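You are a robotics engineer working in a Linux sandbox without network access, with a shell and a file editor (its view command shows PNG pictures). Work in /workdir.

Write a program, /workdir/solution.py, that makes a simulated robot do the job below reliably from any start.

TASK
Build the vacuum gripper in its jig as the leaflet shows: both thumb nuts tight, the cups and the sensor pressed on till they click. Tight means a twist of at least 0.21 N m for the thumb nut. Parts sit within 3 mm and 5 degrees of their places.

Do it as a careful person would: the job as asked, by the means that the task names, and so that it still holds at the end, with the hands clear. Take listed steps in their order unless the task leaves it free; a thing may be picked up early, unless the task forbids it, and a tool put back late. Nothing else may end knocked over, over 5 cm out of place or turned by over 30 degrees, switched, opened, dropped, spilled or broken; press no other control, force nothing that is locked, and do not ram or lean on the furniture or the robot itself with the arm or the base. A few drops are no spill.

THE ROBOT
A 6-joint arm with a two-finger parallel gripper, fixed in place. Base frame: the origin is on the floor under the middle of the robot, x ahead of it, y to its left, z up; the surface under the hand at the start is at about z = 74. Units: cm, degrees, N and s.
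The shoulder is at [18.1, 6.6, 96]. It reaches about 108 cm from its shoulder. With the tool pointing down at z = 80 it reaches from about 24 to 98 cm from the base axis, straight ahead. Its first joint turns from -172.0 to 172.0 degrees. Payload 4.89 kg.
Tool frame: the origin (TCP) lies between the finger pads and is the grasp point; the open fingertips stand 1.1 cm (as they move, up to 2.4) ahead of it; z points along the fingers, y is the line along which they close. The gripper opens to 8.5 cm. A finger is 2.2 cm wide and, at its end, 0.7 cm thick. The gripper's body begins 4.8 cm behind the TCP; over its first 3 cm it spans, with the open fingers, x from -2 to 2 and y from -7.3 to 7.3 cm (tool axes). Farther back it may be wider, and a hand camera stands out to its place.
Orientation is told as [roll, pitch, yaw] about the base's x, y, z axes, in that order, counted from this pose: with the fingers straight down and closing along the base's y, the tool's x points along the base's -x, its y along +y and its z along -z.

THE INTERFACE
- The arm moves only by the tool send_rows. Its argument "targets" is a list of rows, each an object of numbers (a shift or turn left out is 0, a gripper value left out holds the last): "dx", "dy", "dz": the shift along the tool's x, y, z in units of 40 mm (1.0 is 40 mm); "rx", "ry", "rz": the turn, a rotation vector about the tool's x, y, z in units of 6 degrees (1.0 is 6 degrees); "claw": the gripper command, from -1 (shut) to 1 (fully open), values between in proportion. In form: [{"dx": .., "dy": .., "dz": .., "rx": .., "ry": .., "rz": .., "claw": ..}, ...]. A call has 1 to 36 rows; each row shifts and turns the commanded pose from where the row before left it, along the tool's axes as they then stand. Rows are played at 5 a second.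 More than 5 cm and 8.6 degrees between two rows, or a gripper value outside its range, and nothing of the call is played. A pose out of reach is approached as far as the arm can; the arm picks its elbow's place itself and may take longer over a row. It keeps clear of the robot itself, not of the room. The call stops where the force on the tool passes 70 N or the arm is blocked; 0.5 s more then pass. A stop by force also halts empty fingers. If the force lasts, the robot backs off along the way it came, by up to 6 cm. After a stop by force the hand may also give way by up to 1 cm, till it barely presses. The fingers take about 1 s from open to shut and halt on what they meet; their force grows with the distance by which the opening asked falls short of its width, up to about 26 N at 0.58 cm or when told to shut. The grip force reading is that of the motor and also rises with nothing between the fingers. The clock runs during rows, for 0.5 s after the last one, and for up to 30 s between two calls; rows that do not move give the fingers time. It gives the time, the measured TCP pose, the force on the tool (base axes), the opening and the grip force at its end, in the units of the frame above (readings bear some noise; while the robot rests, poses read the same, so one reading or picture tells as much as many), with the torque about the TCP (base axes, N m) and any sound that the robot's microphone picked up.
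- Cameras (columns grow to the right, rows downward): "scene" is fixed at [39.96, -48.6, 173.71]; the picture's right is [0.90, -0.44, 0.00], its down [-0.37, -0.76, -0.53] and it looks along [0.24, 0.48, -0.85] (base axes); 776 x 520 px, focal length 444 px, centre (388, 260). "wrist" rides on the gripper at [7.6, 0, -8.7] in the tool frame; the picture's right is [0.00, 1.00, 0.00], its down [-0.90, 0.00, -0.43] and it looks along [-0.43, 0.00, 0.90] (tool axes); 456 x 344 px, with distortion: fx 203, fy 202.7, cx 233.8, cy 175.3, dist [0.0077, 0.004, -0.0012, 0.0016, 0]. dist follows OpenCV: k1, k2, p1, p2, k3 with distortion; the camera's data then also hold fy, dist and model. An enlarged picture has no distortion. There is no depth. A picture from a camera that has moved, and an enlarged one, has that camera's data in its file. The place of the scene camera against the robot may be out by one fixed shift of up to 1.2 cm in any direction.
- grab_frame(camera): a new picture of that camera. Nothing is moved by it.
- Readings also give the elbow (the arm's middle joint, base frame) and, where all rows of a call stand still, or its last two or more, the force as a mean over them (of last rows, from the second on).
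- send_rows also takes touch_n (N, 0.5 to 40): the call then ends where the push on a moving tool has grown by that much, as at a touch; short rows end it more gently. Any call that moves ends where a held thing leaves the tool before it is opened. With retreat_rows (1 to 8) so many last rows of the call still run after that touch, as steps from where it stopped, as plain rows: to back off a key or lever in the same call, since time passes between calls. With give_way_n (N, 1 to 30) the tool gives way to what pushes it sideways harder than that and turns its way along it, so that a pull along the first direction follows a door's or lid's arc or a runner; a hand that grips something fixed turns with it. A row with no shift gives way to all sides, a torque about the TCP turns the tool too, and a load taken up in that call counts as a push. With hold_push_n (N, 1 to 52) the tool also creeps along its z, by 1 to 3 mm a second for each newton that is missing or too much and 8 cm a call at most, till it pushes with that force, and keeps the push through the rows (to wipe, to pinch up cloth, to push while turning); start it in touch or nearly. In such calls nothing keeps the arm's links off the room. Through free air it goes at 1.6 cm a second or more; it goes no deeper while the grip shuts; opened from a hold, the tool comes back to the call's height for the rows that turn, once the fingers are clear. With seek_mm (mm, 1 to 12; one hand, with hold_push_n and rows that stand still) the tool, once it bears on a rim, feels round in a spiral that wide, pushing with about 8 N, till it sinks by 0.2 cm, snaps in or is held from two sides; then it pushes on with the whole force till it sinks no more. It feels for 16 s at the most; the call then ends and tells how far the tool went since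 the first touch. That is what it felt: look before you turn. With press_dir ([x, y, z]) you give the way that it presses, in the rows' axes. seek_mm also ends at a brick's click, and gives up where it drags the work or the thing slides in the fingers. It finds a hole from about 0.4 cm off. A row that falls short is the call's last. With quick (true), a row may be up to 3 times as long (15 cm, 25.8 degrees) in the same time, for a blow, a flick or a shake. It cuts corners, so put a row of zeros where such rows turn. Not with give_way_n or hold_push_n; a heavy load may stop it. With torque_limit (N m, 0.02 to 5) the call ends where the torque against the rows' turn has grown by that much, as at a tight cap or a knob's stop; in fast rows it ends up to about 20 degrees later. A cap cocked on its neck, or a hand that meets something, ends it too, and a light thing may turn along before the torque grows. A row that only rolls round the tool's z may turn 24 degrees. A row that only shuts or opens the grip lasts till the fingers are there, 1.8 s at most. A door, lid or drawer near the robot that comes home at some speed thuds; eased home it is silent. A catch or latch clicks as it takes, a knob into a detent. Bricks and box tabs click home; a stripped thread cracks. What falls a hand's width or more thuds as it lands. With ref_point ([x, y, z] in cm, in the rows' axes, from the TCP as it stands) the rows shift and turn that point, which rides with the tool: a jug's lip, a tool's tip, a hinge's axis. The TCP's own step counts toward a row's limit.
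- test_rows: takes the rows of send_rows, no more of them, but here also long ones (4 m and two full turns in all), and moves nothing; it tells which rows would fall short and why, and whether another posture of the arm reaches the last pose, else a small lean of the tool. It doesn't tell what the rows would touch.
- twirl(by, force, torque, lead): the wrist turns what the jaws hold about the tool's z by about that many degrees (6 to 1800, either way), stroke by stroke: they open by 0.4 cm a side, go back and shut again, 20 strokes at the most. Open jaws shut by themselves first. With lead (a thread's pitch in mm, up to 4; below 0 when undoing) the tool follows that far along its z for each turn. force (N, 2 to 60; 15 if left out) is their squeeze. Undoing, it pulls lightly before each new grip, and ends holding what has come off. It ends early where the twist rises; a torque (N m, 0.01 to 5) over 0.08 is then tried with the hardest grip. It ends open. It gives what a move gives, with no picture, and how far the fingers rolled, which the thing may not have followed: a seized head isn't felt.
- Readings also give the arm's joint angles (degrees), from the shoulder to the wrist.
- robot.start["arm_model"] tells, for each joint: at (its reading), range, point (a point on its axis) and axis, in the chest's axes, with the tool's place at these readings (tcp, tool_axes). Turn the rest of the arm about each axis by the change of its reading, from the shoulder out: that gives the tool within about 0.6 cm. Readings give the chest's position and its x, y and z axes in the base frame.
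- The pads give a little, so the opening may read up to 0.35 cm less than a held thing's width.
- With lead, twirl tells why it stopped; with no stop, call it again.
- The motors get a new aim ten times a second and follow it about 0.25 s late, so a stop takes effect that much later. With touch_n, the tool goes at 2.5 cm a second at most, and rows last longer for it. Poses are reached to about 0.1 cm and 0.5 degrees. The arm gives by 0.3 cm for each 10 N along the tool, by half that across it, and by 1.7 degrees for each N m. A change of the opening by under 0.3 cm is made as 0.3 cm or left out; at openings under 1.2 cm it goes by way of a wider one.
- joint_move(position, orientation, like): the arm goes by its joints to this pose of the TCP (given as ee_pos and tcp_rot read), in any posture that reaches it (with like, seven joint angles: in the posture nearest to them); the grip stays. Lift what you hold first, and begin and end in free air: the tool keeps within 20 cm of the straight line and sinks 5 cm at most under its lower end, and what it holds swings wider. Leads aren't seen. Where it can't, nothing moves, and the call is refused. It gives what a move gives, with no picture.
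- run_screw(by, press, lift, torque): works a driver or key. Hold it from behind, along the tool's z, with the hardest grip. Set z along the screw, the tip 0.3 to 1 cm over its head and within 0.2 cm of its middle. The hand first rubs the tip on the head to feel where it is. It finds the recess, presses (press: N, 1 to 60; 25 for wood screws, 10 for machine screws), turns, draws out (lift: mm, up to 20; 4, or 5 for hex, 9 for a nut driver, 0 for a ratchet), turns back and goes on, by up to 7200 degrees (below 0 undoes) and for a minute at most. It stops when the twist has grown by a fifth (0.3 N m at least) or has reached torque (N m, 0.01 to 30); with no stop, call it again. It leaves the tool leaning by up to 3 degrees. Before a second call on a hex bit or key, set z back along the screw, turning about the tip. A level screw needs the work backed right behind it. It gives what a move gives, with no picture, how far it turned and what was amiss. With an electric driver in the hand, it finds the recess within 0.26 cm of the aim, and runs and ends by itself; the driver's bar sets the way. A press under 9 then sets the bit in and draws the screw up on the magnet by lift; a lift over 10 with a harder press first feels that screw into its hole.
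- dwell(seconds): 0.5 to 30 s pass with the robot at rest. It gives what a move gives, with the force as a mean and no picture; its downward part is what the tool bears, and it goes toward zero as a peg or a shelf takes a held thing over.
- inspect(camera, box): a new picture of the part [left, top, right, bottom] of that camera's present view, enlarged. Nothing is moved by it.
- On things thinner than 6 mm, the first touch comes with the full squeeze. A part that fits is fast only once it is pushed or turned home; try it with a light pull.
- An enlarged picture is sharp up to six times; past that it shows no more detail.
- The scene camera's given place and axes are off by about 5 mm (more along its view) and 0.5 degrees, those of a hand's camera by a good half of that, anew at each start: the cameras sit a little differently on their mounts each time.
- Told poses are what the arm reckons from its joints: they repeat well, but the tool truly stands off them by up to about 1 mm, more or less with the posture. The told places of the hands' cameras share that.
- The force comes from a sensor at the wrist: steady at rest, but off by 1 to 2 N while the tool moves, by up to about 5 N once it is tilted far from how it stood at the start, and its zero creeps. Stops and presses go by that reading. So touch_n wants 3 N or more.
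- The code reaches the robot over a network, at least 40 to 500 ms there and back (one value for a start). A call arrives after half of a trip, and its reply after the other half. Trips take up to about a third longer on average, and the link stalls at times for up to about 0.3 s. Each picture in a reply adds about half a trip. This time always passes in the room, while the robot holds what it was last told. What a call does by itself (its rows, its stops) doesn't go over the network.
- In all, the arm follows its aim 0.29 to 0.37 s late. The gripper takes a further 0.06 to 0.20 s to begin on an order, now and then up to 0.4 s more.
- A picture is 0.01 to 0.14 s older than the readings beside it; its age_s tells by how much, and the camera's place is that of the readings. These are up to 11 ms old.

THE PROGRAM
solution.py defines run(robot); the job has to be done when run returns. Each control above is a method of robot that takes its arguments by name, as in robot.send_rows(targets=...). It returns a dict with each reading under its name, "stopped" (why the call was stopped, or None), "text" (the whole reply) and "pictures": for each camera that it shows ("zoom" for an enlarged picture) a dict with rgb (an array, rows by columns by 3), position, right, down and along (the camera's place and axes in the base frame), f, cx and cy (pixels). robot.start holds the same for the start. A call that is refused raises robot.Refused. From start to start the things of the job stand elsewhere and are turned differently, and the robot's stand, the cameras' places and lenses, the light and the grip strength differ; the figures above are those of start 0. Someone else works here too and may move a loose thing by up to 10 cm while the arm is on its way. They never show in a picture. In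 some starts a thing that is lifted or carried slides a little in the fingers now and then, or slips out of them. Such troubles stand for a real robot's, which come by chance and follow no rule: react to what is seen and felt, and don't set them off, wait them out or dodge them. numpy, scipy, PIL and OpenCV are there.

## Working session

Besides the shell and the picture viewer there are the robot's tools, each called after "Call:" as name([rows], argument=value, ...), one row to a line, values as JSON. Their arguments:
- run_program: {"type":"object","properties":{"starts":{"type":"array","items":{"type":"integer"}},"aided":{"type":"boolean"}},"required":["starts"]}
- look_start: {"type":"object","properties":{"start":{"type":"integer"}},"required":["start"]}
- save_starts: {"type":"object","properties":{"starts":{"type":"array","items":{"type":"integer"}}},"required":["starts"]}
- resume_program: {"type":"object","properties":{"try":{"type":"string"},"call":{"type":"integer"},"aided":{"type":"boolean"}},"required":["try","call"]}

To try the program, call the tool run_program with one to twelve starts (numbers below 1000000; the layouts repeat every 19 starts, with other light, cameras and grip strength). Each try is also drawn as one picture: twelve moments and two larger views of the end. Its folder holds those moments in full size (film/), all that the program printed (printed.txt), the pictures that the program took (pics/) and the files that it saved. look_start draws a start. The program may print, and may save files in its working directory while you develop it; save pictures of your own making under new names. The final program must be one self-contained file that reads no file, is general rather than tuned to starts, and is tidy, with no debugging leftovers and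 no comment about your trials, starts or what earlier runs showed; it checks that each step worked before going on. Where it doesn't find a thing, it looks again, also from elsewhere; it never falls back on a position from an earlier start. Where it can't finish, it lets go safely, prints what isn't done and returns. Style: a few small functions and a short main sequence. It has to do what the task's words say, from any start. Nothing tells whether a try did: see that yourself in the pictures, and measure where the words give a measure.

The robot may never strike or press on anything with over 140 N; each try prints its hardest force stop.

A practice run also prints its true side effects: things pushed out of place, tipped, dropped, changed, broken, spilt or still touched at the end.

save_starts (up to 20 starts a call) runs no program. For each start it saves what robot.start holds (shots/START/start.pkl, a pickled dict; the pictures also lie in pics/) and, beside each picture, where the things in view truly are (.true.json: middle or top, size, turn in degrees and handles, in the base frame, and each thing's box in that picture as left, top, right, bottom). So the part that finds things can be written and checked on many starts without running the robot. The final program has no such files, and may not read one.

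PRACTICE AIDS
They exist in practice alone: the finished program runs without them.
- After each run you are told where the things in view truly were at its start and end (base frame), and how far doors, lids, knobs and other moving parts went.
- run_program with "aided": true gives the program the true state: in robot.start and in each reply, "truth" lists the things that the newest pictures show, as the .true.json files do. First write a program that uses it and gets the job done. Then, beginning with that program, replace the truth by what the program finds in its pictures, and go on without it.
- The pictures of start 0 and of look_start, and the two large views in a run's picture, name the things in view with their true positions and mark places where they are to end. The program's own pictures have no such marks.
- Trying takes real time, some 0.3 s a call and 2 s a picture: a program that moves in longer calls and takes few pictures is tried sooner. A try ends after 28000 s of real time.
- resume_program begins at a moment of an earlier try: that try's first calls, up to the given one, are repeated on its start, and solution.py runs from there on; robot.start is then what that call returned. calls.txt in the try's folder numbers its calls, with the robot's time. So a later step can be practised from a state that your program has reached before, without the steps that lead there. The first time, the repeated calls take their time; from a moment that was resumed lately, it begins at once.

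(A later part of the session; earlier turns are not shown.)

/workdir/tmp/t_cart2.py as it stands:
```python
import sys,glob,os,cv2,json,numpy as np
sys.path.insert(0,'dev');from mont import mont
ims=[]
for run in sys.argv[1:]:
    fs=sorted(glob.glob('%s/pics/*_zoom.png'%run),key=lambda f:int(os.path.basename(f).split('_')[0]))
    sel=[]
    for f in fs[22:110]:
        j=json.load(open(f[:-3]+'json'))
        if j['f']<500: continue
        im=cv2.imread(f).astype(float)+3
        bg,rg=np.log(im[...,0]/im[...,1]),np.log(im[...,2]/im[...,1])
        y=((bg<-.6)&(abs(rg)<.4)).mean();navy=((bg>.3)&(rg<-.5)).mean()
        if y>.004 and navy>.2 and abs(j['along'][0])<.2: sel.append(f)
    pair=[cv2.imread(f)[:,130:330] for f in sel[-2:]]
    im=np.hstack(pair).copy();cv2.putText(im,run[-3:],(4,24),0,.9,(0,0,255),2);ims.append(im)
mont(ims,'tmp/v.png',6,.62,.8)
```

Call:
run_program(starts=[169,170,171,172,173,174,175,176,177,178,179,180])

```text
start 169: the program ran to its end; ended at 1096 s after 454 calls; force stops 0; side effects: none; picture: runs/044_start169/film.png
truly, at the start (base frame, cm): arm flange middle [53.8, 26.4, 78.5], turned -25.0 degrees; flat gasket middle [73.0, 43.5, 75.2], turned -90.0 degrees; vacuum manifold middle [76.6, 30.8, 75.3], turned -99.0 degrees; gripper beam middle [87.3, 33.5, 74.6], turned -86.0 degrees; keeper strip middle [88.2, -15.1, 75.3], turned -89.0 degrees; ejector cartridge middle [92.8, -14.2, 75.6], turned 84.0 degrees; filter cartridge middle [76.7, -39.6, 75.6], turned -158.0 degrees; ejector cartridge middle [83.5, -22.3, 75.6], turned -141.0 degrees; cup stem middle [54.9, -29.3, 76.2], turned 135.0 degrees; cup stem middle [68.7, -10.9, 76.2], turned -81.0 degrees; cup stem middle [64.8, 1.5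, 76.2], turned -116.0 degrees; cup stem middle [64.5, -3.3, 76.2], turned -117.0 degrees; thumb nut middle [65.2, 11.5, 74.7], turned -50.0 degrees; thumb nut middle [102.0, 29.2, 74.7], turned -110.0 degrees; suction cup middle [52.8, -20.5, 75.2], turned 112.0 degrees; suction cup middle [69.2, 6.3, 75.2], turned -99.0 degrees
truly, at the end (base frame, cm): arm flange middle [77.0, 7.0, 79.5], turned -90.0 degrees; vacuum manifold middle [76.9, 7.0, 79.0], turned -90.0 degrees; gripper beam middle [77.0, 7.0, 80.9], turned -90.0 degrees; keeper strip middle [77.0, 7.0, 81.8], turned -90.0 degrees; cup stem middle [77.0, -5.0, 82.8], turned 10.0 degrees; cup stem middle [77.0, 15.2, 82.8], turned -67.0 degrees; thumb nut middle [77.0, 3.6, 82.8], turned 7.0 degrees; thumb nut middle [77.0, 10.4, 82.8], turned -61.0 degrees; suction cup middle [77.0, -1.2, 85.4], turned -158.0 degrees; suction cup middle [77.0, -5.0, 85.4], turned -9.0 degrees; suction cup middle [77.0, 15.2, 85.4], turned -70.0 degrees; suction cup middle [77.1, 19.0, 85.4], turned 102.0 degrees; part sensor middle [77.0, 7.0, 83.2], turned -105.0 degrees; leaflet middle [105.6, -2.6, 87.3], turned -89.0 degrees
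The gripper is built.

start 170: the program ran to its end; ended at 1231 s after 491 calls; force stops 0; side effects: none; picture: runs/044_start170/film.png
truly, at the start (base frame, cm): arm flange middle [70.8, 55.0, 78.5], turned -163.0 degrees; flat gasket middle [73.3, 42.8, 75.2], turned -86.0 degrees; vacuum manifold middle [52.5, 20.3, 75.3], turned 93.0 degrees; gripper beam middle [83.0, 38.8, 74.6], turned 96.0 degrees; keeper strip middle [86.6, -19.5, 75.3], turned -95.0 degrees; ejector cartridge middle [94.7, -21.9, 75.6], turned -91.0 degrees; filter cartridge middle [68.1, -31.5, 75.6], turned -16.0 degrees; ejector cartridge middle [83.8, -37.6, 75.6], turned 52.0 degrees; cup stem middle [60.7, 23.0, 76.2], turned -75.0 degrees; cup stem middle [91.1, 4.9, 76.2], turned -147.0 degrees; cup stem middle [67.9, -6.6, 76.2], turned -32.0 degrees; cup stem middle [57.2, -6.4, 76.2], turned 97.0 degrees; thumb nut middle [101.7, 32.9, 74.7], turned -119.0 degrees; thumb nut middle [65.8, 25.4, 74.7], turned -29.0 degrees; suction cup middle [69.0, -13.7, 75.2], turned -177.0 degrees; suction cup middle [64.1, 7.9, 75.2], turned -140.0 degrees
truly, at the end (base frame, cm): arm flange middle [77.0, 7.0, 79.5], turned -90.0 degrees; flat gasket middle [77.0, 7.0, 77.6], turned -90.0 degrees; vacuum manifold middle [77.0, 7.0, 79.0], turned 89.0 degrees; gripper beam middle [77.0, 6.9, 80.9], turned 89.0 degrees; keeper strip middle [77.0, 6.9, 81.8], turned -91.0 degrees; cup stem middle [76.9, -5.0, 82.8], turned 13.0 degrees; cup stem middle [77.0, 15.1, 82.8], turned -57.0 degrees; cup stem middle [76.9, -1.2, 82.8], turned 58.0 degrees; cup stem middle [77.1, 18.9, 82.8], turned -173.0 degrees; thumb nut middle [77.0, 10.4, 82.8], turned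 -65.0 degrees; thumb nut middle [77.0, 3.6, 82.8], turned 30.0 degrees; suction cup middle [77.0, 15.1, 85.4], turned -87.0 degrees; suction cup middle [76.9, -1.2, 85.4], turned -71.0 degrees; suction cup middle [76.9, -5.0, 85.4], turned -139.0 degrees; suction cup middle [77.1, 18.9, 85.4], turned 66.0 degrees; part sensor middle [77.0, 6.9, 83.2], turned 98.0 degrees
Trying again: the fingers missed the cup.
The gripper is built.

start 171: the program ran to its end; ended at 1150 s after 466 calls; force stops 0; side effects: none; picture: runs/044_start171/film.png
truly, at the start (base frame, cm): arm flange middle [83.0, 53.1, 78.5], turned -57.0 degrees; flat gasket middle [67.8, 38.2, 75.2], turned -91.0 degrees; vacuum manifold middle [50.3, 39.9, 75.3], turned 9.0 degrees; gripper beam middle [82.1, 23.9, 74.6], turned -76.0 degrees; keeper strip middle [86.1, -20.0, 75.0], turned -96.0 degrees; ejector cartridge middle [55.8, -23.6, 75.6], turned -86.0 degrees; filter cartridge middle [78.6, -30.4, 75.6], turned 50.0 degrees; ejector cartridge middle [71.3, -43.1, 75.6], turned -24.0 degrees; cup stem middle [58.5, -17.6, 76.2], turned 134.0 degrees; cup stem middle [49.9, -3.8, 76.2], turned 125.0 degrees; cup stem middle [58.9, -2.5, 76.2], turned 120.0 degrees; cup stem middle [64.5, -16.4, 76.2], turned 166.0 degrees; thumb nut middle [61.1, 29.5, 74.7], turned 34.0 degrees; thumb nut middle [94.8, 30.2, 74.7], turned -153.0 degrees; suction cup middle [57.4, 6.9, 75.2], turned -80.0 degrees; suction cup middle [54.6, -9.7, 75.2], turned 81.0 degrees
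truly, at the end (base frame, cm): arm flange middle [72.0, 2.0, 79.5], turned -90.0 degrees; vacuum manifold middle [72.0, 2.0, 79.0], turned 89.0 degrees; gripper beam middle [72.0, 2.0, 80.9], turned -90.0 degrees; keeper strip middle [72.0, 2.0, 81.8], turned -90.0 degrees; cup stem middle [72.0, -10.0, 82.8], turned -136.0 degrees; cup stem middle [72.1, 10.2, 82.8], turned -149.0 degrees; thumb nut middle [72.0, -1.4, 82.8], turned 84.0 degrees; thumb nut middle [72.0, 5.4, 82.8], turned -117.0 degrees; suction cup middle [72.1, 10.2, 85.4], turned 10.0 degrees; suction cup middle [72.0, -10.0, 85.4], turned 170.0 degrees; suction cup middle [72.1, 14.0, 85.4], turned -73.0 degrees; suction cup middle [72.0, -6.3, 85.4], turned -167.0 degrees; part sensor middle [72.0, 2.0, 83.2], turned -164.0 degrees; leaflet middle [101.3, 2.9, 87.3], turned -90.0 degrees
The gripper is built.

start 172: the program ran to its end; ended at 1253 s after 484 calls; force stops 0; side effects: none; picture: runs/044_start172/film.png
truly, at the start (base frame, cm): arm flange middle [49.3, -2.0, 78.5], turned 131.0 degrees; flat gasket middle [67.9, 37.9, 75.2], turned -89.0 degrees; vacuum manifold middle [64.3, 24.1, 75.3], turned -4.0 degrees; gripper beam middle [82.2, 21.3, 74.6], turned -93.0 degrees; keeper strip middle [83.0, -18.5, 75.3], turned -90.0 degrees; ejector cartridge middle [41.6, -10.1, 75.6], turned -5.0 degrees; filter cartridge middle [78.5, -17.1, 75.6], turned 96.0 degrees; ejector cartridge middle [68.3, -27.5, 75.9], turned -40.0 degrees; cup stem middle [54.0, -12.5, 76.2], turned 124.0 degrees; cup stem middle [75.9, -46.3, 76.2], turned -77.0 degrees; cup stem middle [60.7, 9.9, 76.2], turned -168.0 degrees; cup stem middle [56.1, -16.6, 76.2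], turned -116.0 degrees; thumb nut middle [74.3, 28.5, 74.7], turned 155.0 degrees; thumb nut middle [73.4, 47.2, 74.7], turned -3.0 degrees; suction cup middle [51.0, -25.6, 75.2], turned 112.0 degrees; suction cup middle [63.3, -27.4, 75.2], turned -103.0 degrees
truly, at the end (base frame, cm): arm flange middle [72.0, 2.0, 79.5], turned 90.0 degrees; flat gasket middle [72.1, 2.0, 77.6], turned -90.0 degrees; vacuum manifold middle [72.1, 2.0, 79.0], turned 90.0 degrees; gripper beam middle [72.1, 1.9, 80.9], turned -90.0 degrees; keeper strip middle [72.1, 1.9, 81.8], turned -90.0 degrees; cup stem middle [72.1, 13.9, 82.8], turned -146.0 degrees; cup stem middle [72.1, -6.3, 82.8], turned 12.0 degrees; cup stem middle [72.1, -10.0, 82.8], turned -78.0 degrees; cup stem middle [72.0, 10.1, 82.8], turned 169.0 degrees; thumb nut middle [72.0, -1.4, 82.8], turned -153.0 degrees; thumb nut middle [72.0, 5.4, 82.8], turned 43.0 degrees; suction cup middle [72.1, -10.0, 85.4], turned -158.0 degrees; suction cup middle [72.0, 10.1, 85.4], turned -13.0 degrees; suction cup middle [72.1, -6.3, 85.4], turned 17.0 degrees; suction cup middle [72.1, 13.9, 85.4], turned 31.0 degrees; part sensor middle [72.1, 1.9, 83.2], turned 14.0 degrees
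Trying again: the beam does not go in.
The gripper is built.

start 173: the program ran to its end; ended at 1122 s after 457 calls; force stops 0; side effects: none; picture: runs/044_start173/film.png
truly, at the start (base frame, cm): arm flange middle [53.0, -1.4, 78.5], turned 167.0 degrees; flat gasket middle [63.0, 18.5, 75.2], turned -90.0 degrees; vacuum manifold middle [67.6, 4.8, 75.3], turned -41.0 degrees; gripper beam middle [79.4, 8.9, 74.6], turned 92.0 degrees; keeper strip middle [80.0, -38.4, 75.3], turned -87.0 degrees; ejector cartridge middle [57.9, -34.8, 75.6], turned 23.0 degrees; filter cartridge middle [73.4, -27.0, 75.6], turned 135.0 degrees; ejector cartridge middle [46.7, -36.8, 75.6], turned -47.0 degrees; cup stem middle [46.5, -41.3, 76.2], turned -68.0 degrees; cup stem middle [59.3, -65.2, 76.2], turned -88.0 degrees; cup stem middle [82.5, -20.3, 76.2], turned -45.0 degrees; cup stem middle [45.6, -20.1, 76.2], turned 37.0 degrees; thumb nut middle [82.4, 29.3, 74.7], turned -57.0 degrees; thumb nut middle [67.9, 29.3, 74.7], turned 140.0 degrees; suction cup middle [74.4, -62.6, 75.2], turned 35.0 degrees; suction cup middle [57.5, -12.2, 75.2], turned -63.0 degrees
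truly, at the end (base frame, cm): arm flange middle [67.0, -18.0, 79.5], turned 90.0 degrees; flat gasket middle [67.0, -18.1, 77.6], turned -91.0 degrees; vacuum manifold middle [67.0, -18.1, 79.0], turned -90.0 degrees; gripper beam middle [67.0, -18.0, 80.9], turned 89.0 degrees; keeper strip middle [67.0, -18.0, 81.8], turned -90.0 degrees; cup stem middle [66.9, -30.0, 82.8], turned 21.0 degrees; cup stem middle [67.1, -6.0, 82.8], turned 2.0 degrees; cup stem middle [67.0, -9.8, 82.8], turned 44.0 degrees; cup stem middle [66.9, -26.2, 82.8], turned 124.0 degrees; thumb nut middle [67.0, -14.6, 82.8], turned -12.0 degrees; thumb nut middle [67.0, -21.4, 82.8], turned -170.0 degrees; suction cup middle [67.1, -6.0, 85.4], turned -146.0 degrees; suction cup middle [66.9, -26.2, 85.4], turned 27.0 degrees; suction cup middle [66.9, -30.0, 85.4], turned 134.0 degrees; suction cup middle [67.0, -9.8, 85.4], turned 86.0 degrees; part sensor middle [67.0, -18.0, 83.2], turned -38.0 degrees
Trying again: the cup has slid in the fingers.
The gripper is built.

start 174: the program ran to its end; ended at 1142 s after 470 calls; force stops 0; side effects: none; picture: runs/044_start174/film.png
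truly, at the start (base frame, cm): arm flange middle [77.7, 42.9, 78.5], turned 19.0 degrees; flat gasket middle [68.0, 28.5, 75.2], turned -90.0 degrees; vacuum manifold middle [44.7, 11.3, 75.3], turned -110.0 degrees; gripper beam middle [91.9, 21.5, 74.6], turned -106.0 degrees; keeper strip middle [83.6, -28.2, 75.3], turned -81.0 degrees; ejector cartridge middle [52.9, -9.1, 75.6], turned -90.0 degrees; filter cartridge middle [61.8, -45.6, 75.6], turned 84.0 degrees; ejector cartridge middle [55.6, -35.1, 75.6], turned -120.0 degrees; cup stem middle [73.9, -55.5, 76.2], turned 96.0 degrees; cup stem middle [57.7, -47.5, 76.2], turned 133.0 degrees; cup stem middle [72.1, -41.6, 76.2], turned -80.0 degrees; cup stem middle [57.0, -30.0, 76.2], turned -18.0 degrees; thumb nut middle [62.4, 0.5, 74.7], turned -109.0 degrees; thumb nut middle [52.7, 1.7, 74.7], turned -126.0 degrees; suction cup middle [44.5, -33.7, 75.2], turned -70.0 degrees; suction cup middle [60.1, -17.8, 75.2], turned -24.0 degrees
truly, at the end (base frame, cm): arm flange middle [72.0, -8.0, 79.5], turned 90.0 degrees; flat gasket middle [72.1, -8.0, 77.6], turned -90.0 degrees; vacuum manifold middle [72.1, -8.0, 79.0], turned -90.0 degrees; gripper beam middle [72.0, -8.1, 80.9], turned -89.0 degrees; keeper strip middle [72.0, -8.0, 81.8], turned -90.0 degrees; cup stem middle [72.1, -16.3, 82.8], turned -167.0 degrees; cup stem middle [71.9, 0.1, 82.8], turned -137.0 degrees; cup stem middle [71.9, 3.9, 82.8], turned 12.0 degrees; cup stem middle [72.2, -20.1, 82.8], turned 73.0 degrees; thumb nut middle [72.0, -4.6, 82.8], turned -71.0 degrees; thumb nut middle [72.0, -11.4, 82.8], turned -76.0 degrees; suction cup middle [72.1, -16.3, 85.4], turned 21.0 degrees; suction cup middle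 [71.9, 0.1, 85.4], turned 66.0 degrees; suction cup middle [71.9, 3.9, 85.4], turned 99.0 degrees; suction cup middle [72.2, -20.1, 85.4], turned -75.0 degrees; part sensor middle [72.0, -8.0, 83.2], turned -101.0 degrees
Trying again: the ejector slipped.
The gripper is built.

start 175: the program ran to its end; ended at 1038 s after 445 calls; force stops 0; side effects: none; picture: runs/044_start175/film.png
truly, at the start (base frame, cm): arm flange middle [63.8, 5.3, 78.5], turned 8.0 degrees; flat gasket middle [73.2, 48.3, 75.2], turned -93.0 degrees; vacuum manifold middle [51.5, 10.6, 75.3], turned -78.0 degrees; gripper beam middle [86.4, 37.6, 74.6], turned -175.0 degrees; keeper strip middle [89.8, -9.7, 75.3], turned -89.0 degrees; ejector cartridge middle [61.0, -26.7, 75.6], turned -106.0 degrees; filter cartridge middle [85.5, -1.4, 75.6], turned 70.0 degrees; ejector cartridge middle [85.5, 22.6, 75.6], turned -141.0 degrees; cup stem middle [91.7, 7.5, 76.2], turned -163.0 degrees; cup stem middle [67.1, -8.0, 76.2], turned 168.0 degrees; cup stem middle [58.0, -8.6, 76.2], turned -4.0 degrees; cup stem middle [59.8, -20.8, 76.2], turned 105.0 degrees; thumb nut middle [82.6, 49.5, 74.7], turned -171.0 degrees; thumb nut middle [62.6, 39.2, 74.7], turned 34.0 degrees; suction cup middle [65.6, -24.8, 75.2], turned -71.0 degrees; suction cup middle [53.4, -0.4, 75.2], turned -2.0 degrees
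truly, at the end (base frame, cm): arm flange middle [77.0, 12.0, 79.5], turned 90.0 degrees; vacuum manifold middle [77.0, 12.0, 79.0], turned -91.0 degrees; gripper beam middle [77.0, 11.9, 80.9], turned -90.0 degrees; keeper strip middle [77.0, 12.0, 81.8], turned -90.0 degrees; cup stem middle [77.1, 23.9, 82.8], turned -93.0 degrees; cup stem middle [77.0, 3.7, 82.8], turned -101.0 degrees; cup stem middle [77.0, -0.1, 82.8], turned 85.0 degrees; cup stem middle [77.1, 20.1, 82.8], turned -167.0 degrees; thumb nut middle [77.0, 8.6, 82.8], turned -118.0 degrees; thumb nut middle [77.0, 15.4, 82.8], turned 80.0 degrees; suction cup middle [77.0, 3.7, 85.4], turned 19.0 degrees; suction cup middle [77.0, -0.1, 85.4], turned 87.0 degrees; suction cup middle [77.1, 20.1, 85.4], turned -71.0 degrees; suction cup middle [77.1, 23.9, 85.4], turned 121.0 degrees; part sensor middle [77.0, 12.0, 83.2], turned 147.0 degrees; leaflet middle [105.8, 11.5, 87.3], turned -91.0 degrees
The gripper is built.

start 176: the program ran to its end; ended at 1162 s after 463 calls; force stops 0; side effects: none; picture: runs/044_start176/film.png
truly, at the start (base frame, cm): arm flange middle [83.9, 52.1, 78.5], turned 127.0 degrees; flat gasket middle [72.9, 48.1, 75.2], turned -85.0 degrees; vacuum manifold middle [89.2, 41.5, 75.3], turned 171.0 degrees; gripper beam middle [88.9, 20.6, 74.6], turned -83.0 degrees; keeper strip middle [88.0, -8.5, 75.3], turned -90.0 degrees; ejector cartridge middle [99.0, -14.1, 75.6], turned -32.0 degrees; filter cartridge middle [63.7, 14.7, 75.6], turned -76.0 degrees; ejector cartridge middle [70.5, -5.0, 75.6], turned -16.0 degrees; cup stem middle [76.9, -22.2, 76.2], turned -21.0 degrees; cup stem middle [92.9, -15.4, 76.2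], turned 10.0 degrees; cup stem middle [77.1, -13.5, 76.2], turned -51.0 degrees; cup stem middle [53.2, -3.8, 76.2], turned 37.0 degrees; thumb nut middle [66.6, 20.8, 74.7], turned -161.0 degrees; thumb nut middle [58.8, 31.2, 74.7], turned -28.0 degrees; suction cup middle [64.1, 2.4, 75.2], turned 43.0 degrees; suction cup middle [50.5, -17.2, 75.2], turned 107.0 degrees
truly, at the end (base frame, cm): arm flange middle [77.0, 12.0, 79.5], turned 90.0 degrees; flat gasket middle [77.0, 12.0, 77.6], turned -90.0 degrees; vacuum manifold middle [77.0, 11.9, 79.0], turned -90.0 degrees; gripper beam middle [77.0, 11.9, 80.9], turned -90.0 degrees; keeper strip middle [77.0, 11.9, 81.8], turned -90.0 degrees; cup stem middle [77.1, 20.1, 82.8], turned 69.0 degrees; cup stem middle [77.0, 3.7, 82.8], turned 99.0 degrees; cup stem middle [77.1, 23.9, 82.8], turned 38.0 degrees; cup stem middle [77.0, -0.1, 82.8], turned 124.0 degrees; thumb nut middle [77.0, 15.4, 82.8], turned -113.0 degrees; thumb nut middle [77.0, 8.6, 82.8], turned 25.0 degrees; suction cup middle [77.0, 3.7, 85.4], turned 132.0 degrees; suction cup middle [77.1, 20.1, 85.4], turned -163.0 degrees; suction cup middle [77.1, 23.9, 85.4], turned -180.0 degrees; suction cup middle [77.0, -0.1, 85.4], turned 143.0 degrees; part sensor middle [77.0, 11.9, 83.2], turned 110.0 degrees
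The gripper is built.

start 177: the program ran to its end; ended at 1033 s after 447 calls; force stops 0; side effects: none; picture: runs/044_start177/film.png
truly, at the start (base frame, cm): arm flange middle [72.8, 8.6, 78.5], turned -119.0 degrees; flat gasket middle [78.0, 33.5, 75.2], turned -90.0 degrees; vacuum manifold middle [68.6, 20.8, 75.3], turned 145.0 degrees; gripper beam middle [89.5, 18.3, 74.6], turned -78.0 degrees; keeper strip middle [94.9, -23.8, 75.3], turned -96.0 degrees; ejector cartridge middle [69.2, -12.0, 75.6], turned 103.0 degrees; filter cartridge middle [64.5, -24.7, 75.6], turned 31.0 degrees; ejector cartridge middle [59.8, -21.2, 75.6], turned 25.0 degrees; cup stem middle [75.9, -28.9, 76.2], turned 15.0 degrees; cup stem middle [71.1, -20.2, 76.2], turned 166.0 degrees; cup stem middle [62.3, -13.4, 76.2], turned 154.0 degrees; cup stem middle [79.3, -43.6, 76.2], turned -162.0 degrees; thumb nut middle [81.0, 46.9, 74.7], turned 79.0 degrees; thumb nut middle [79.1, 22.7, 74.7], turned -45.0 degrees; suction cup middle [64.9, -6.3, 75.2], turned -135.0 degrees; suction cup middle [64.3, -0.7, 75.2], turned -78.0 degrees
truly, at the end (base frame, cm): arm flange middle [82.0, -3.0, 79.5], turned -90.0 degrees; flat gasket middle [82.0, -3.0, 77.6], turned -90.0 degrees; vacuum manifold middle [82.1, -2.9, 79.0], turned 90.0 degrees; gripper beam middle [82.1, -3.0, 80.9], turned -90.0 degrees; keeper strip middle [82.0, -2.9, 81.8], turned -90.0 degrees; cup stem middle [82.0, 9.0, 82.8], turned 103.0 degrees; cup stem middle [82.1, -11.2, 82.8], turned -104.0 degrees; cup stem middle [82.1, 5.2, 82.8], turned -116.0 degrees; cup stem middle [82.1, -15.0, 82.8], turned -73.0 degrees; thumb nut middle [82.0, -6.4, 82.8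], turned 125.0 degrees; thumb nut middle [82.0, 0.4, 82.8], turned 2.0 degrees; suction cup middle [82.1, -11.2, 85.4], turned 160.0 degrees; suction cup middle [82.1, 5.2, 85.4], turned 12.0 degrees; suction cup middle [82.0, 9.0, 85.4], turned 30.0 degrees; suction cup middle [82.1, -15.0, 85.4], turned 69.0 degrees; part sensor middle [82.0, -2.9, 83.2], turned 63.0 degrees
The gripper is built.

start 178: the program ran to its end; ended at 1108 s after 471 calls; force stops 0; side effects: none; picture: runs/044_start178/film.png
truly, at the start (base frame, cm): arm flange middle [66.9, 18.9, 78.5], turned -102.0 degrees; flat gasket middle [68.0, 33.5, 75.2], turned -90.0 degrees; vacuum manifold middle [56.2, 6.1, 75.3], turned 168.0 degrees; gripper beam middle [88.1, 30.4, 74.6], turned 1.0 degrees; keeper strip middle [85.7, -25.2, 75.0], turned -94.0 degrees; ejector cartridge middle [69.7, -19.8, 74.8], turned 155.0 degrees; filter cartridge middle [64.9, -39.4, 75.6], turned 104.0 degrees; ejector cartridge middle [62.7, -31.6, 75.6], turned 85.0 degrees; cup stem middle [85.3, 11.3, 76.2], turned 40.0 degrees; cup stem middle [80.7, -11.8, 76.2], turned 0.0 degrees; cup stem middle [60.3, -4.2, 76.2], turned -14.0 degrees; cup stem middle [87.5, 5.4, 76.2], turned -136.0 degrees; thumb nut middle [85.0, 38.0, 74.7], turned -26.0 degrees; thumb nut middle [61.3, 40.9, 74.7], turned -136.0 degrees; suction cup middle [56.0, -17.9, 75.2], turned 168.0 degrees; suction cup middle [58.4, -8.0, 75.2], turned -180.0 degrees
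truly, at the end (base frame, cm): arm flange middle [72.0, -3.0, 79.5], turned -90.0 degrees; flat gasket middle [72.0, -3.0, 77.6], turned -90.0 degrees; vacuum manifold middle [72.1, -3.0, 79.0], turned 90.0 degrees; gripper beam middle [72.0, -3.0, 80.9], turned 90.0 degrees; keeper strip middle [72.0, -3.1, 81.8], turned -90.0 degrees; cup stem middle [71.9, -15.0, 82.8], turned 130.0 degrees; cup stem middle [72.0, 5.2, 82.8], turned 90.0 degrees; cup stem middle [72.1, 9.0, 82.8], turned 35.0 degrees; cup stem middle [72.0, -11.2, 82.8], turned -46.0 degrees; thumb nut middle [72.0, -6.4, 82.8], turned 28.0 degrees; thumb nut middle [72.0, 0.4, 82.8], turned -89.0 degrees; suction cup middle [72.0, 5.2, 85.4], turned -102.0 degrees; suction cup middle [71.9, -15.0, 85.4], turned -90.0 degrees; suction cup middle [72.1, 9.0, 85.4], turned -90.0 degrees; suction cup middle [72.0, -11.2, 85.4], turned -154.0 degrees; part sensor middle [72.0, -3.1, 83.2], turned 83.0 degrees
The gripper is built.

start 179: the program ran to its end; ended at 1250 s after 487 calls; force stops 0; side effects: none; picture: runs/044_start179/film.png
truly, at the start (base frame, cm): arm flange middle [59.7, 17.5, 78.5], turned 34.0 degrees; flat gasket middle [67.6, 29.3, 75.2], turned -90.0 degrees; vacuum manifold middle [58.3, -11.1, 75.3], turned 95.0 degrees; gripper beam middle [85.4, 7.3, 74.6], turned 86.0 degrees; keeper strip middle [84.1, -28.6, 75.3], turned -93.0 degrees; ejector cartridge middle [49.7, -41.8, 75.6], turned -38.0 degrees; filter cartridge middle [57.7, -21.6, 75.6], turned -67.0 degrees; ejector cartridge middle [52.4, -15.1, 75.6], turned 21.0 degrees; cup stem middle [50.1, -3.5, 76.2], turned -71.0 degrees; cup stem middle [84.4, -11.4, 76.2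], turned 18.0 degrees; cup stem middle [49.2, -20.5, 76.2], turned -86.0 degrees; cup stem middle [55.2, -37.2, 76.2], turned 46.0 degrees; thumb nut middle [60.5, 8.6, 74.7], turned 94.0 degrees; thumb nut middle [94.3, 32.1, 74.7], turned 79.0 degrees; suction cup middle [73.4, -53.0, 75.2], turned -11.0 degrees; suction cup middle [72.1, -48.1, 75.2], turned 179.0 degrees
truly, at the end (base frame, cm): arm flange middle [72.0, -8.0, 79.5], turned 90.0 degrees; flat gasket middle [72.1, -8.0, 77.6], turned -90.0 degrees; vacuum manifold middle [72.0, -8.0, 79.0], turned 90.0 degrees; gripper beam middle [72.0, -8.0, 80.9], turned 90.0 degrees; keeper strip middle [72.0, -8.1, 81.8], turned -90.0 degrees; cup stem middle [72.1, -20.1, 82.8], turned 20.0 degrees; cup stem middle [72.0, 3.9, 82.8], turned 75.0 degrees; cup stem middle [72.1, -16.3, 82.8], turned 7.0 degrees; cup stem middle [72.0, 0.1, 82.8], turned 137.0 degrees; thumb nut middle [72.0, -11.4, 82.8], turned 144.0 degrees; thumb nut middle [72.0, -4.6, 82.8], turned 120.0 degrees; suction cup middle [72.1, -20.1, 85.4], turned -67.0 degrees; suction cup middle [72.1, -16.3, 85.4], turned -91.0 degrees; suction cup middle [72.0, 0.1, 85.4], turned -134.0 degrees; suction cup middle [72.0, 3.9, 85.4], turned 120.0 degrees; part sensor middle [72.0, -8.1, 83.2], turned -38.0 degrees
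The gripper is built.

start 180: the program ran to its end; ended at 1054 s after 455 calls; force stops 0; side effects: none; picture: runs/044_start180/film.png
truly, at the start (base frame, cm): arm flange middle [58.1, 2.6, 78.5], turned -39.0 degrees; flat gasket middle [68.1, 28.0, 75.2], turned -87.0 degrees; vacuum manifold middle [87.7, 34.1, 75.3], turned 145.0 degrees; gripper beam middle [79.0, 8.1, 74.6], turned -59.0 degrees; keeper strip middle [83.8, -28.7, 75.3], turned -91.0 degrees; ejector cartridge middle [61.2, -19.6, 75.6], turned -154.0 degrees; filter cartridge middle [62.4, -27.2, 75.6], turned -23.0 degrees; ejector cartridge middle [59.7, -42.2, 75.6], turned 57.0 degrees; cup stem middle [56.1, -28.3, 76.2], turned -112.0 degrees; cup stem middle [93.2, -38.8, 76.2], turned -111.0 degrees; cup stem middle [56.1, -12.1, 76.2], turned -46.0 degrees; cup stem middle [53.9, -18.7, 76.2], turned 109.0 degrees; thumb nut middle [62.8, 16.8, 74.7], turned 72.0 degrees; thumb nut middle [56.4, 22.8, 74.7], turned 141.0 degrees; suction cup middle [62.5, -10.2, 75.2], turned -44.0 degrees; suction cup middle [70.1, -53.8, 75.2], turned -45.0 degrees
truly, at the end (base frame, cm): arm flange middle [72.0, -8.0, 79.5], turned -90.0 degrees; flat gasket middle [72.0, -8.0, 77.6], turned -89.0 degrees; vacuum manifold middle [72.0, -8.0, 79.0], turned 91.0 degrees; gripper beam middle [72.1, -8.1, 80.9], turned -90.0 degrees; keeper strip middle [72.1, -8.1, 81.8], turned -90.0 degrees; cup stem middle [72.1, -20.1, 82.8], turned -21.0 degrees; cup stem middle [72.1, 3.9, 82.8], turned -20.0 degrees; cup stem middle [72.1, -16.3, 82.8], turned 44.0 degrees; cup stem middle [72.1, 0.1, 82.8], turned -162.0 degrees; thumb nut middle [72.0, -11.4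, 82.8], turned 115.0 degrees; thumb nut middle [72.0, -4.6, 82.8], turned -175.0 degrees; suction cup middle [72.1, -20.1, 85.4], turned 46.0 degrees; suction cup middle [72.1, 3.9, 85.4], turned 44.0 degrees; suction cup middle [72.1, 0.1, 85.4], turned -112.0 degrees; suction cup middle [72.1, -16.3, 85.4], turned -167.0 degrees; part sensor middle [72.1, -8.1, 83.2], turned 97.0 degrees
The gripper is built.
```

```bash
cd /workdir
python3 tmp/t_cart2.py runs/044_start*
echo "tries with any retry: $(grep -l 'Trying again' runs/04[234]_start*/printed.txt | wc -l)"
echo "slipped: $(grep -l 'slipped' runs/04[234]_start*/printed.txt | wc -l); slipped or slid: $(grep -lE 'slipped|slid' runs/04[234]_start*/printed.txt | wc -l)"
cat runs/04[234]_start*/printed.txt | sed -E 's/the (flange|gasket|manifold|ejector|filter|beam|stem|keeper|nut|cup|sensor)/the X/' | sort | uniq -c
md5sum solution.py runs/044_start180/solution.py; grep -nE "open\(|pickle|truth|DEV|import " solution.py; grep -nE "#" solution.py | grep -v -- "-----" | cut -c1-170; awk 'length>120' solution.py | wc -l
```

```text
tries with any retry: 17
slipped: 10; slipped or slid: 12
     36 The gripper is built.
      1 Trying again: the X cannot be got into a good grip.
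      1 Trying again: the X did not click.
      1 Trying again: the X does not go in.
      4 Trying again: the X has slid in the fingers.
      7 Trying again: the X is not where it was.
     18 Trying again: the X slipped.
      2 Trying again: the fingers missed the X.
b45bd53dc3de4287d07d65a647c348b2  solution.py
b45bd53dc3de4287d07d65a647c348b2  runs/044_start180/solution.py
6:import contextlib
7:import copy
8:import functools
9:import itertools
10:from collections import namedtuple
12:import cv2
13:import numpy as np
14:from scipy.spatial.transform import Rotation
172:# The leaflet's steps. x: the place along the jig; z: the height of the part's foot over the table when it is home;
173:# entry: how far above home the part first meets the others.
444:# Each paint's ranges of log(red / green), log(blue / green) and log(green / the table's green).
451:# For each fixture and part that is built in, the parts that cannot be told from it by their paint.
613:    if kinds == {'sensor'}:  # on its head it shows no paint; nothing else that is grey lies loose by now
732:REACH = 81.2  # from the shoulder to the forearm's end, with the elbow a little bent
901:Grip = namedtuple('Grip', 'width tips')  # tips: how far above the part's foot the fingertips come
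905:Grasp = namedtuple('Grasp', 'score pose width opening final')  # final: the part can be built in with this grip
906:APPROACH, STROKE = 3.2, 3.0  # from how far the fingers come at a part; how far they rake one
931:        corner = 1.1 * np.sin(np.radians(abs(pitch)))  # how much lower a slanting fingertip's corner comes
936:        elif part.kind == 'nut':  # so low that slanting fingers must reach down beside it with their corners
979:        self.done, self.stack = 0, np.eye(4)  # how many steps are done, and the pose of what they have built
1058:    # ---- looking
1161:    # ---- taking and putting down
1236:            arm.rise(-1, step=.15, touch_n=3)  # a thin part only holds with the fingertips down on what it lies on
1338:PRESS, TWIST = 26, .3  # N on a cup or the sensor; N m on a nut
1339:PITCH, THREAD = 1.25, .8  # the studs' pitch in mm; how far above its seat a nut takes the thread
1340:WHOLE_THREAD = 2120  # a nut that has turned by more than this has run all the way down
1623:        push = -askew[cup] - np.copysign(.17, askew[cup])  # cup and stem give a little before the rest follows
0
```

View /workdir/tmp/v.png

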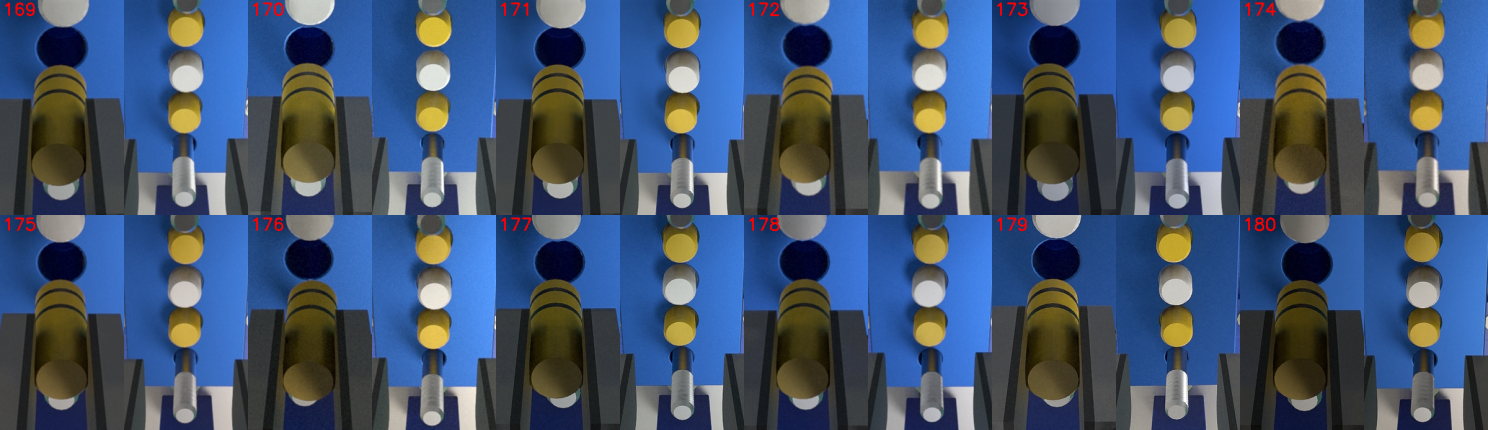

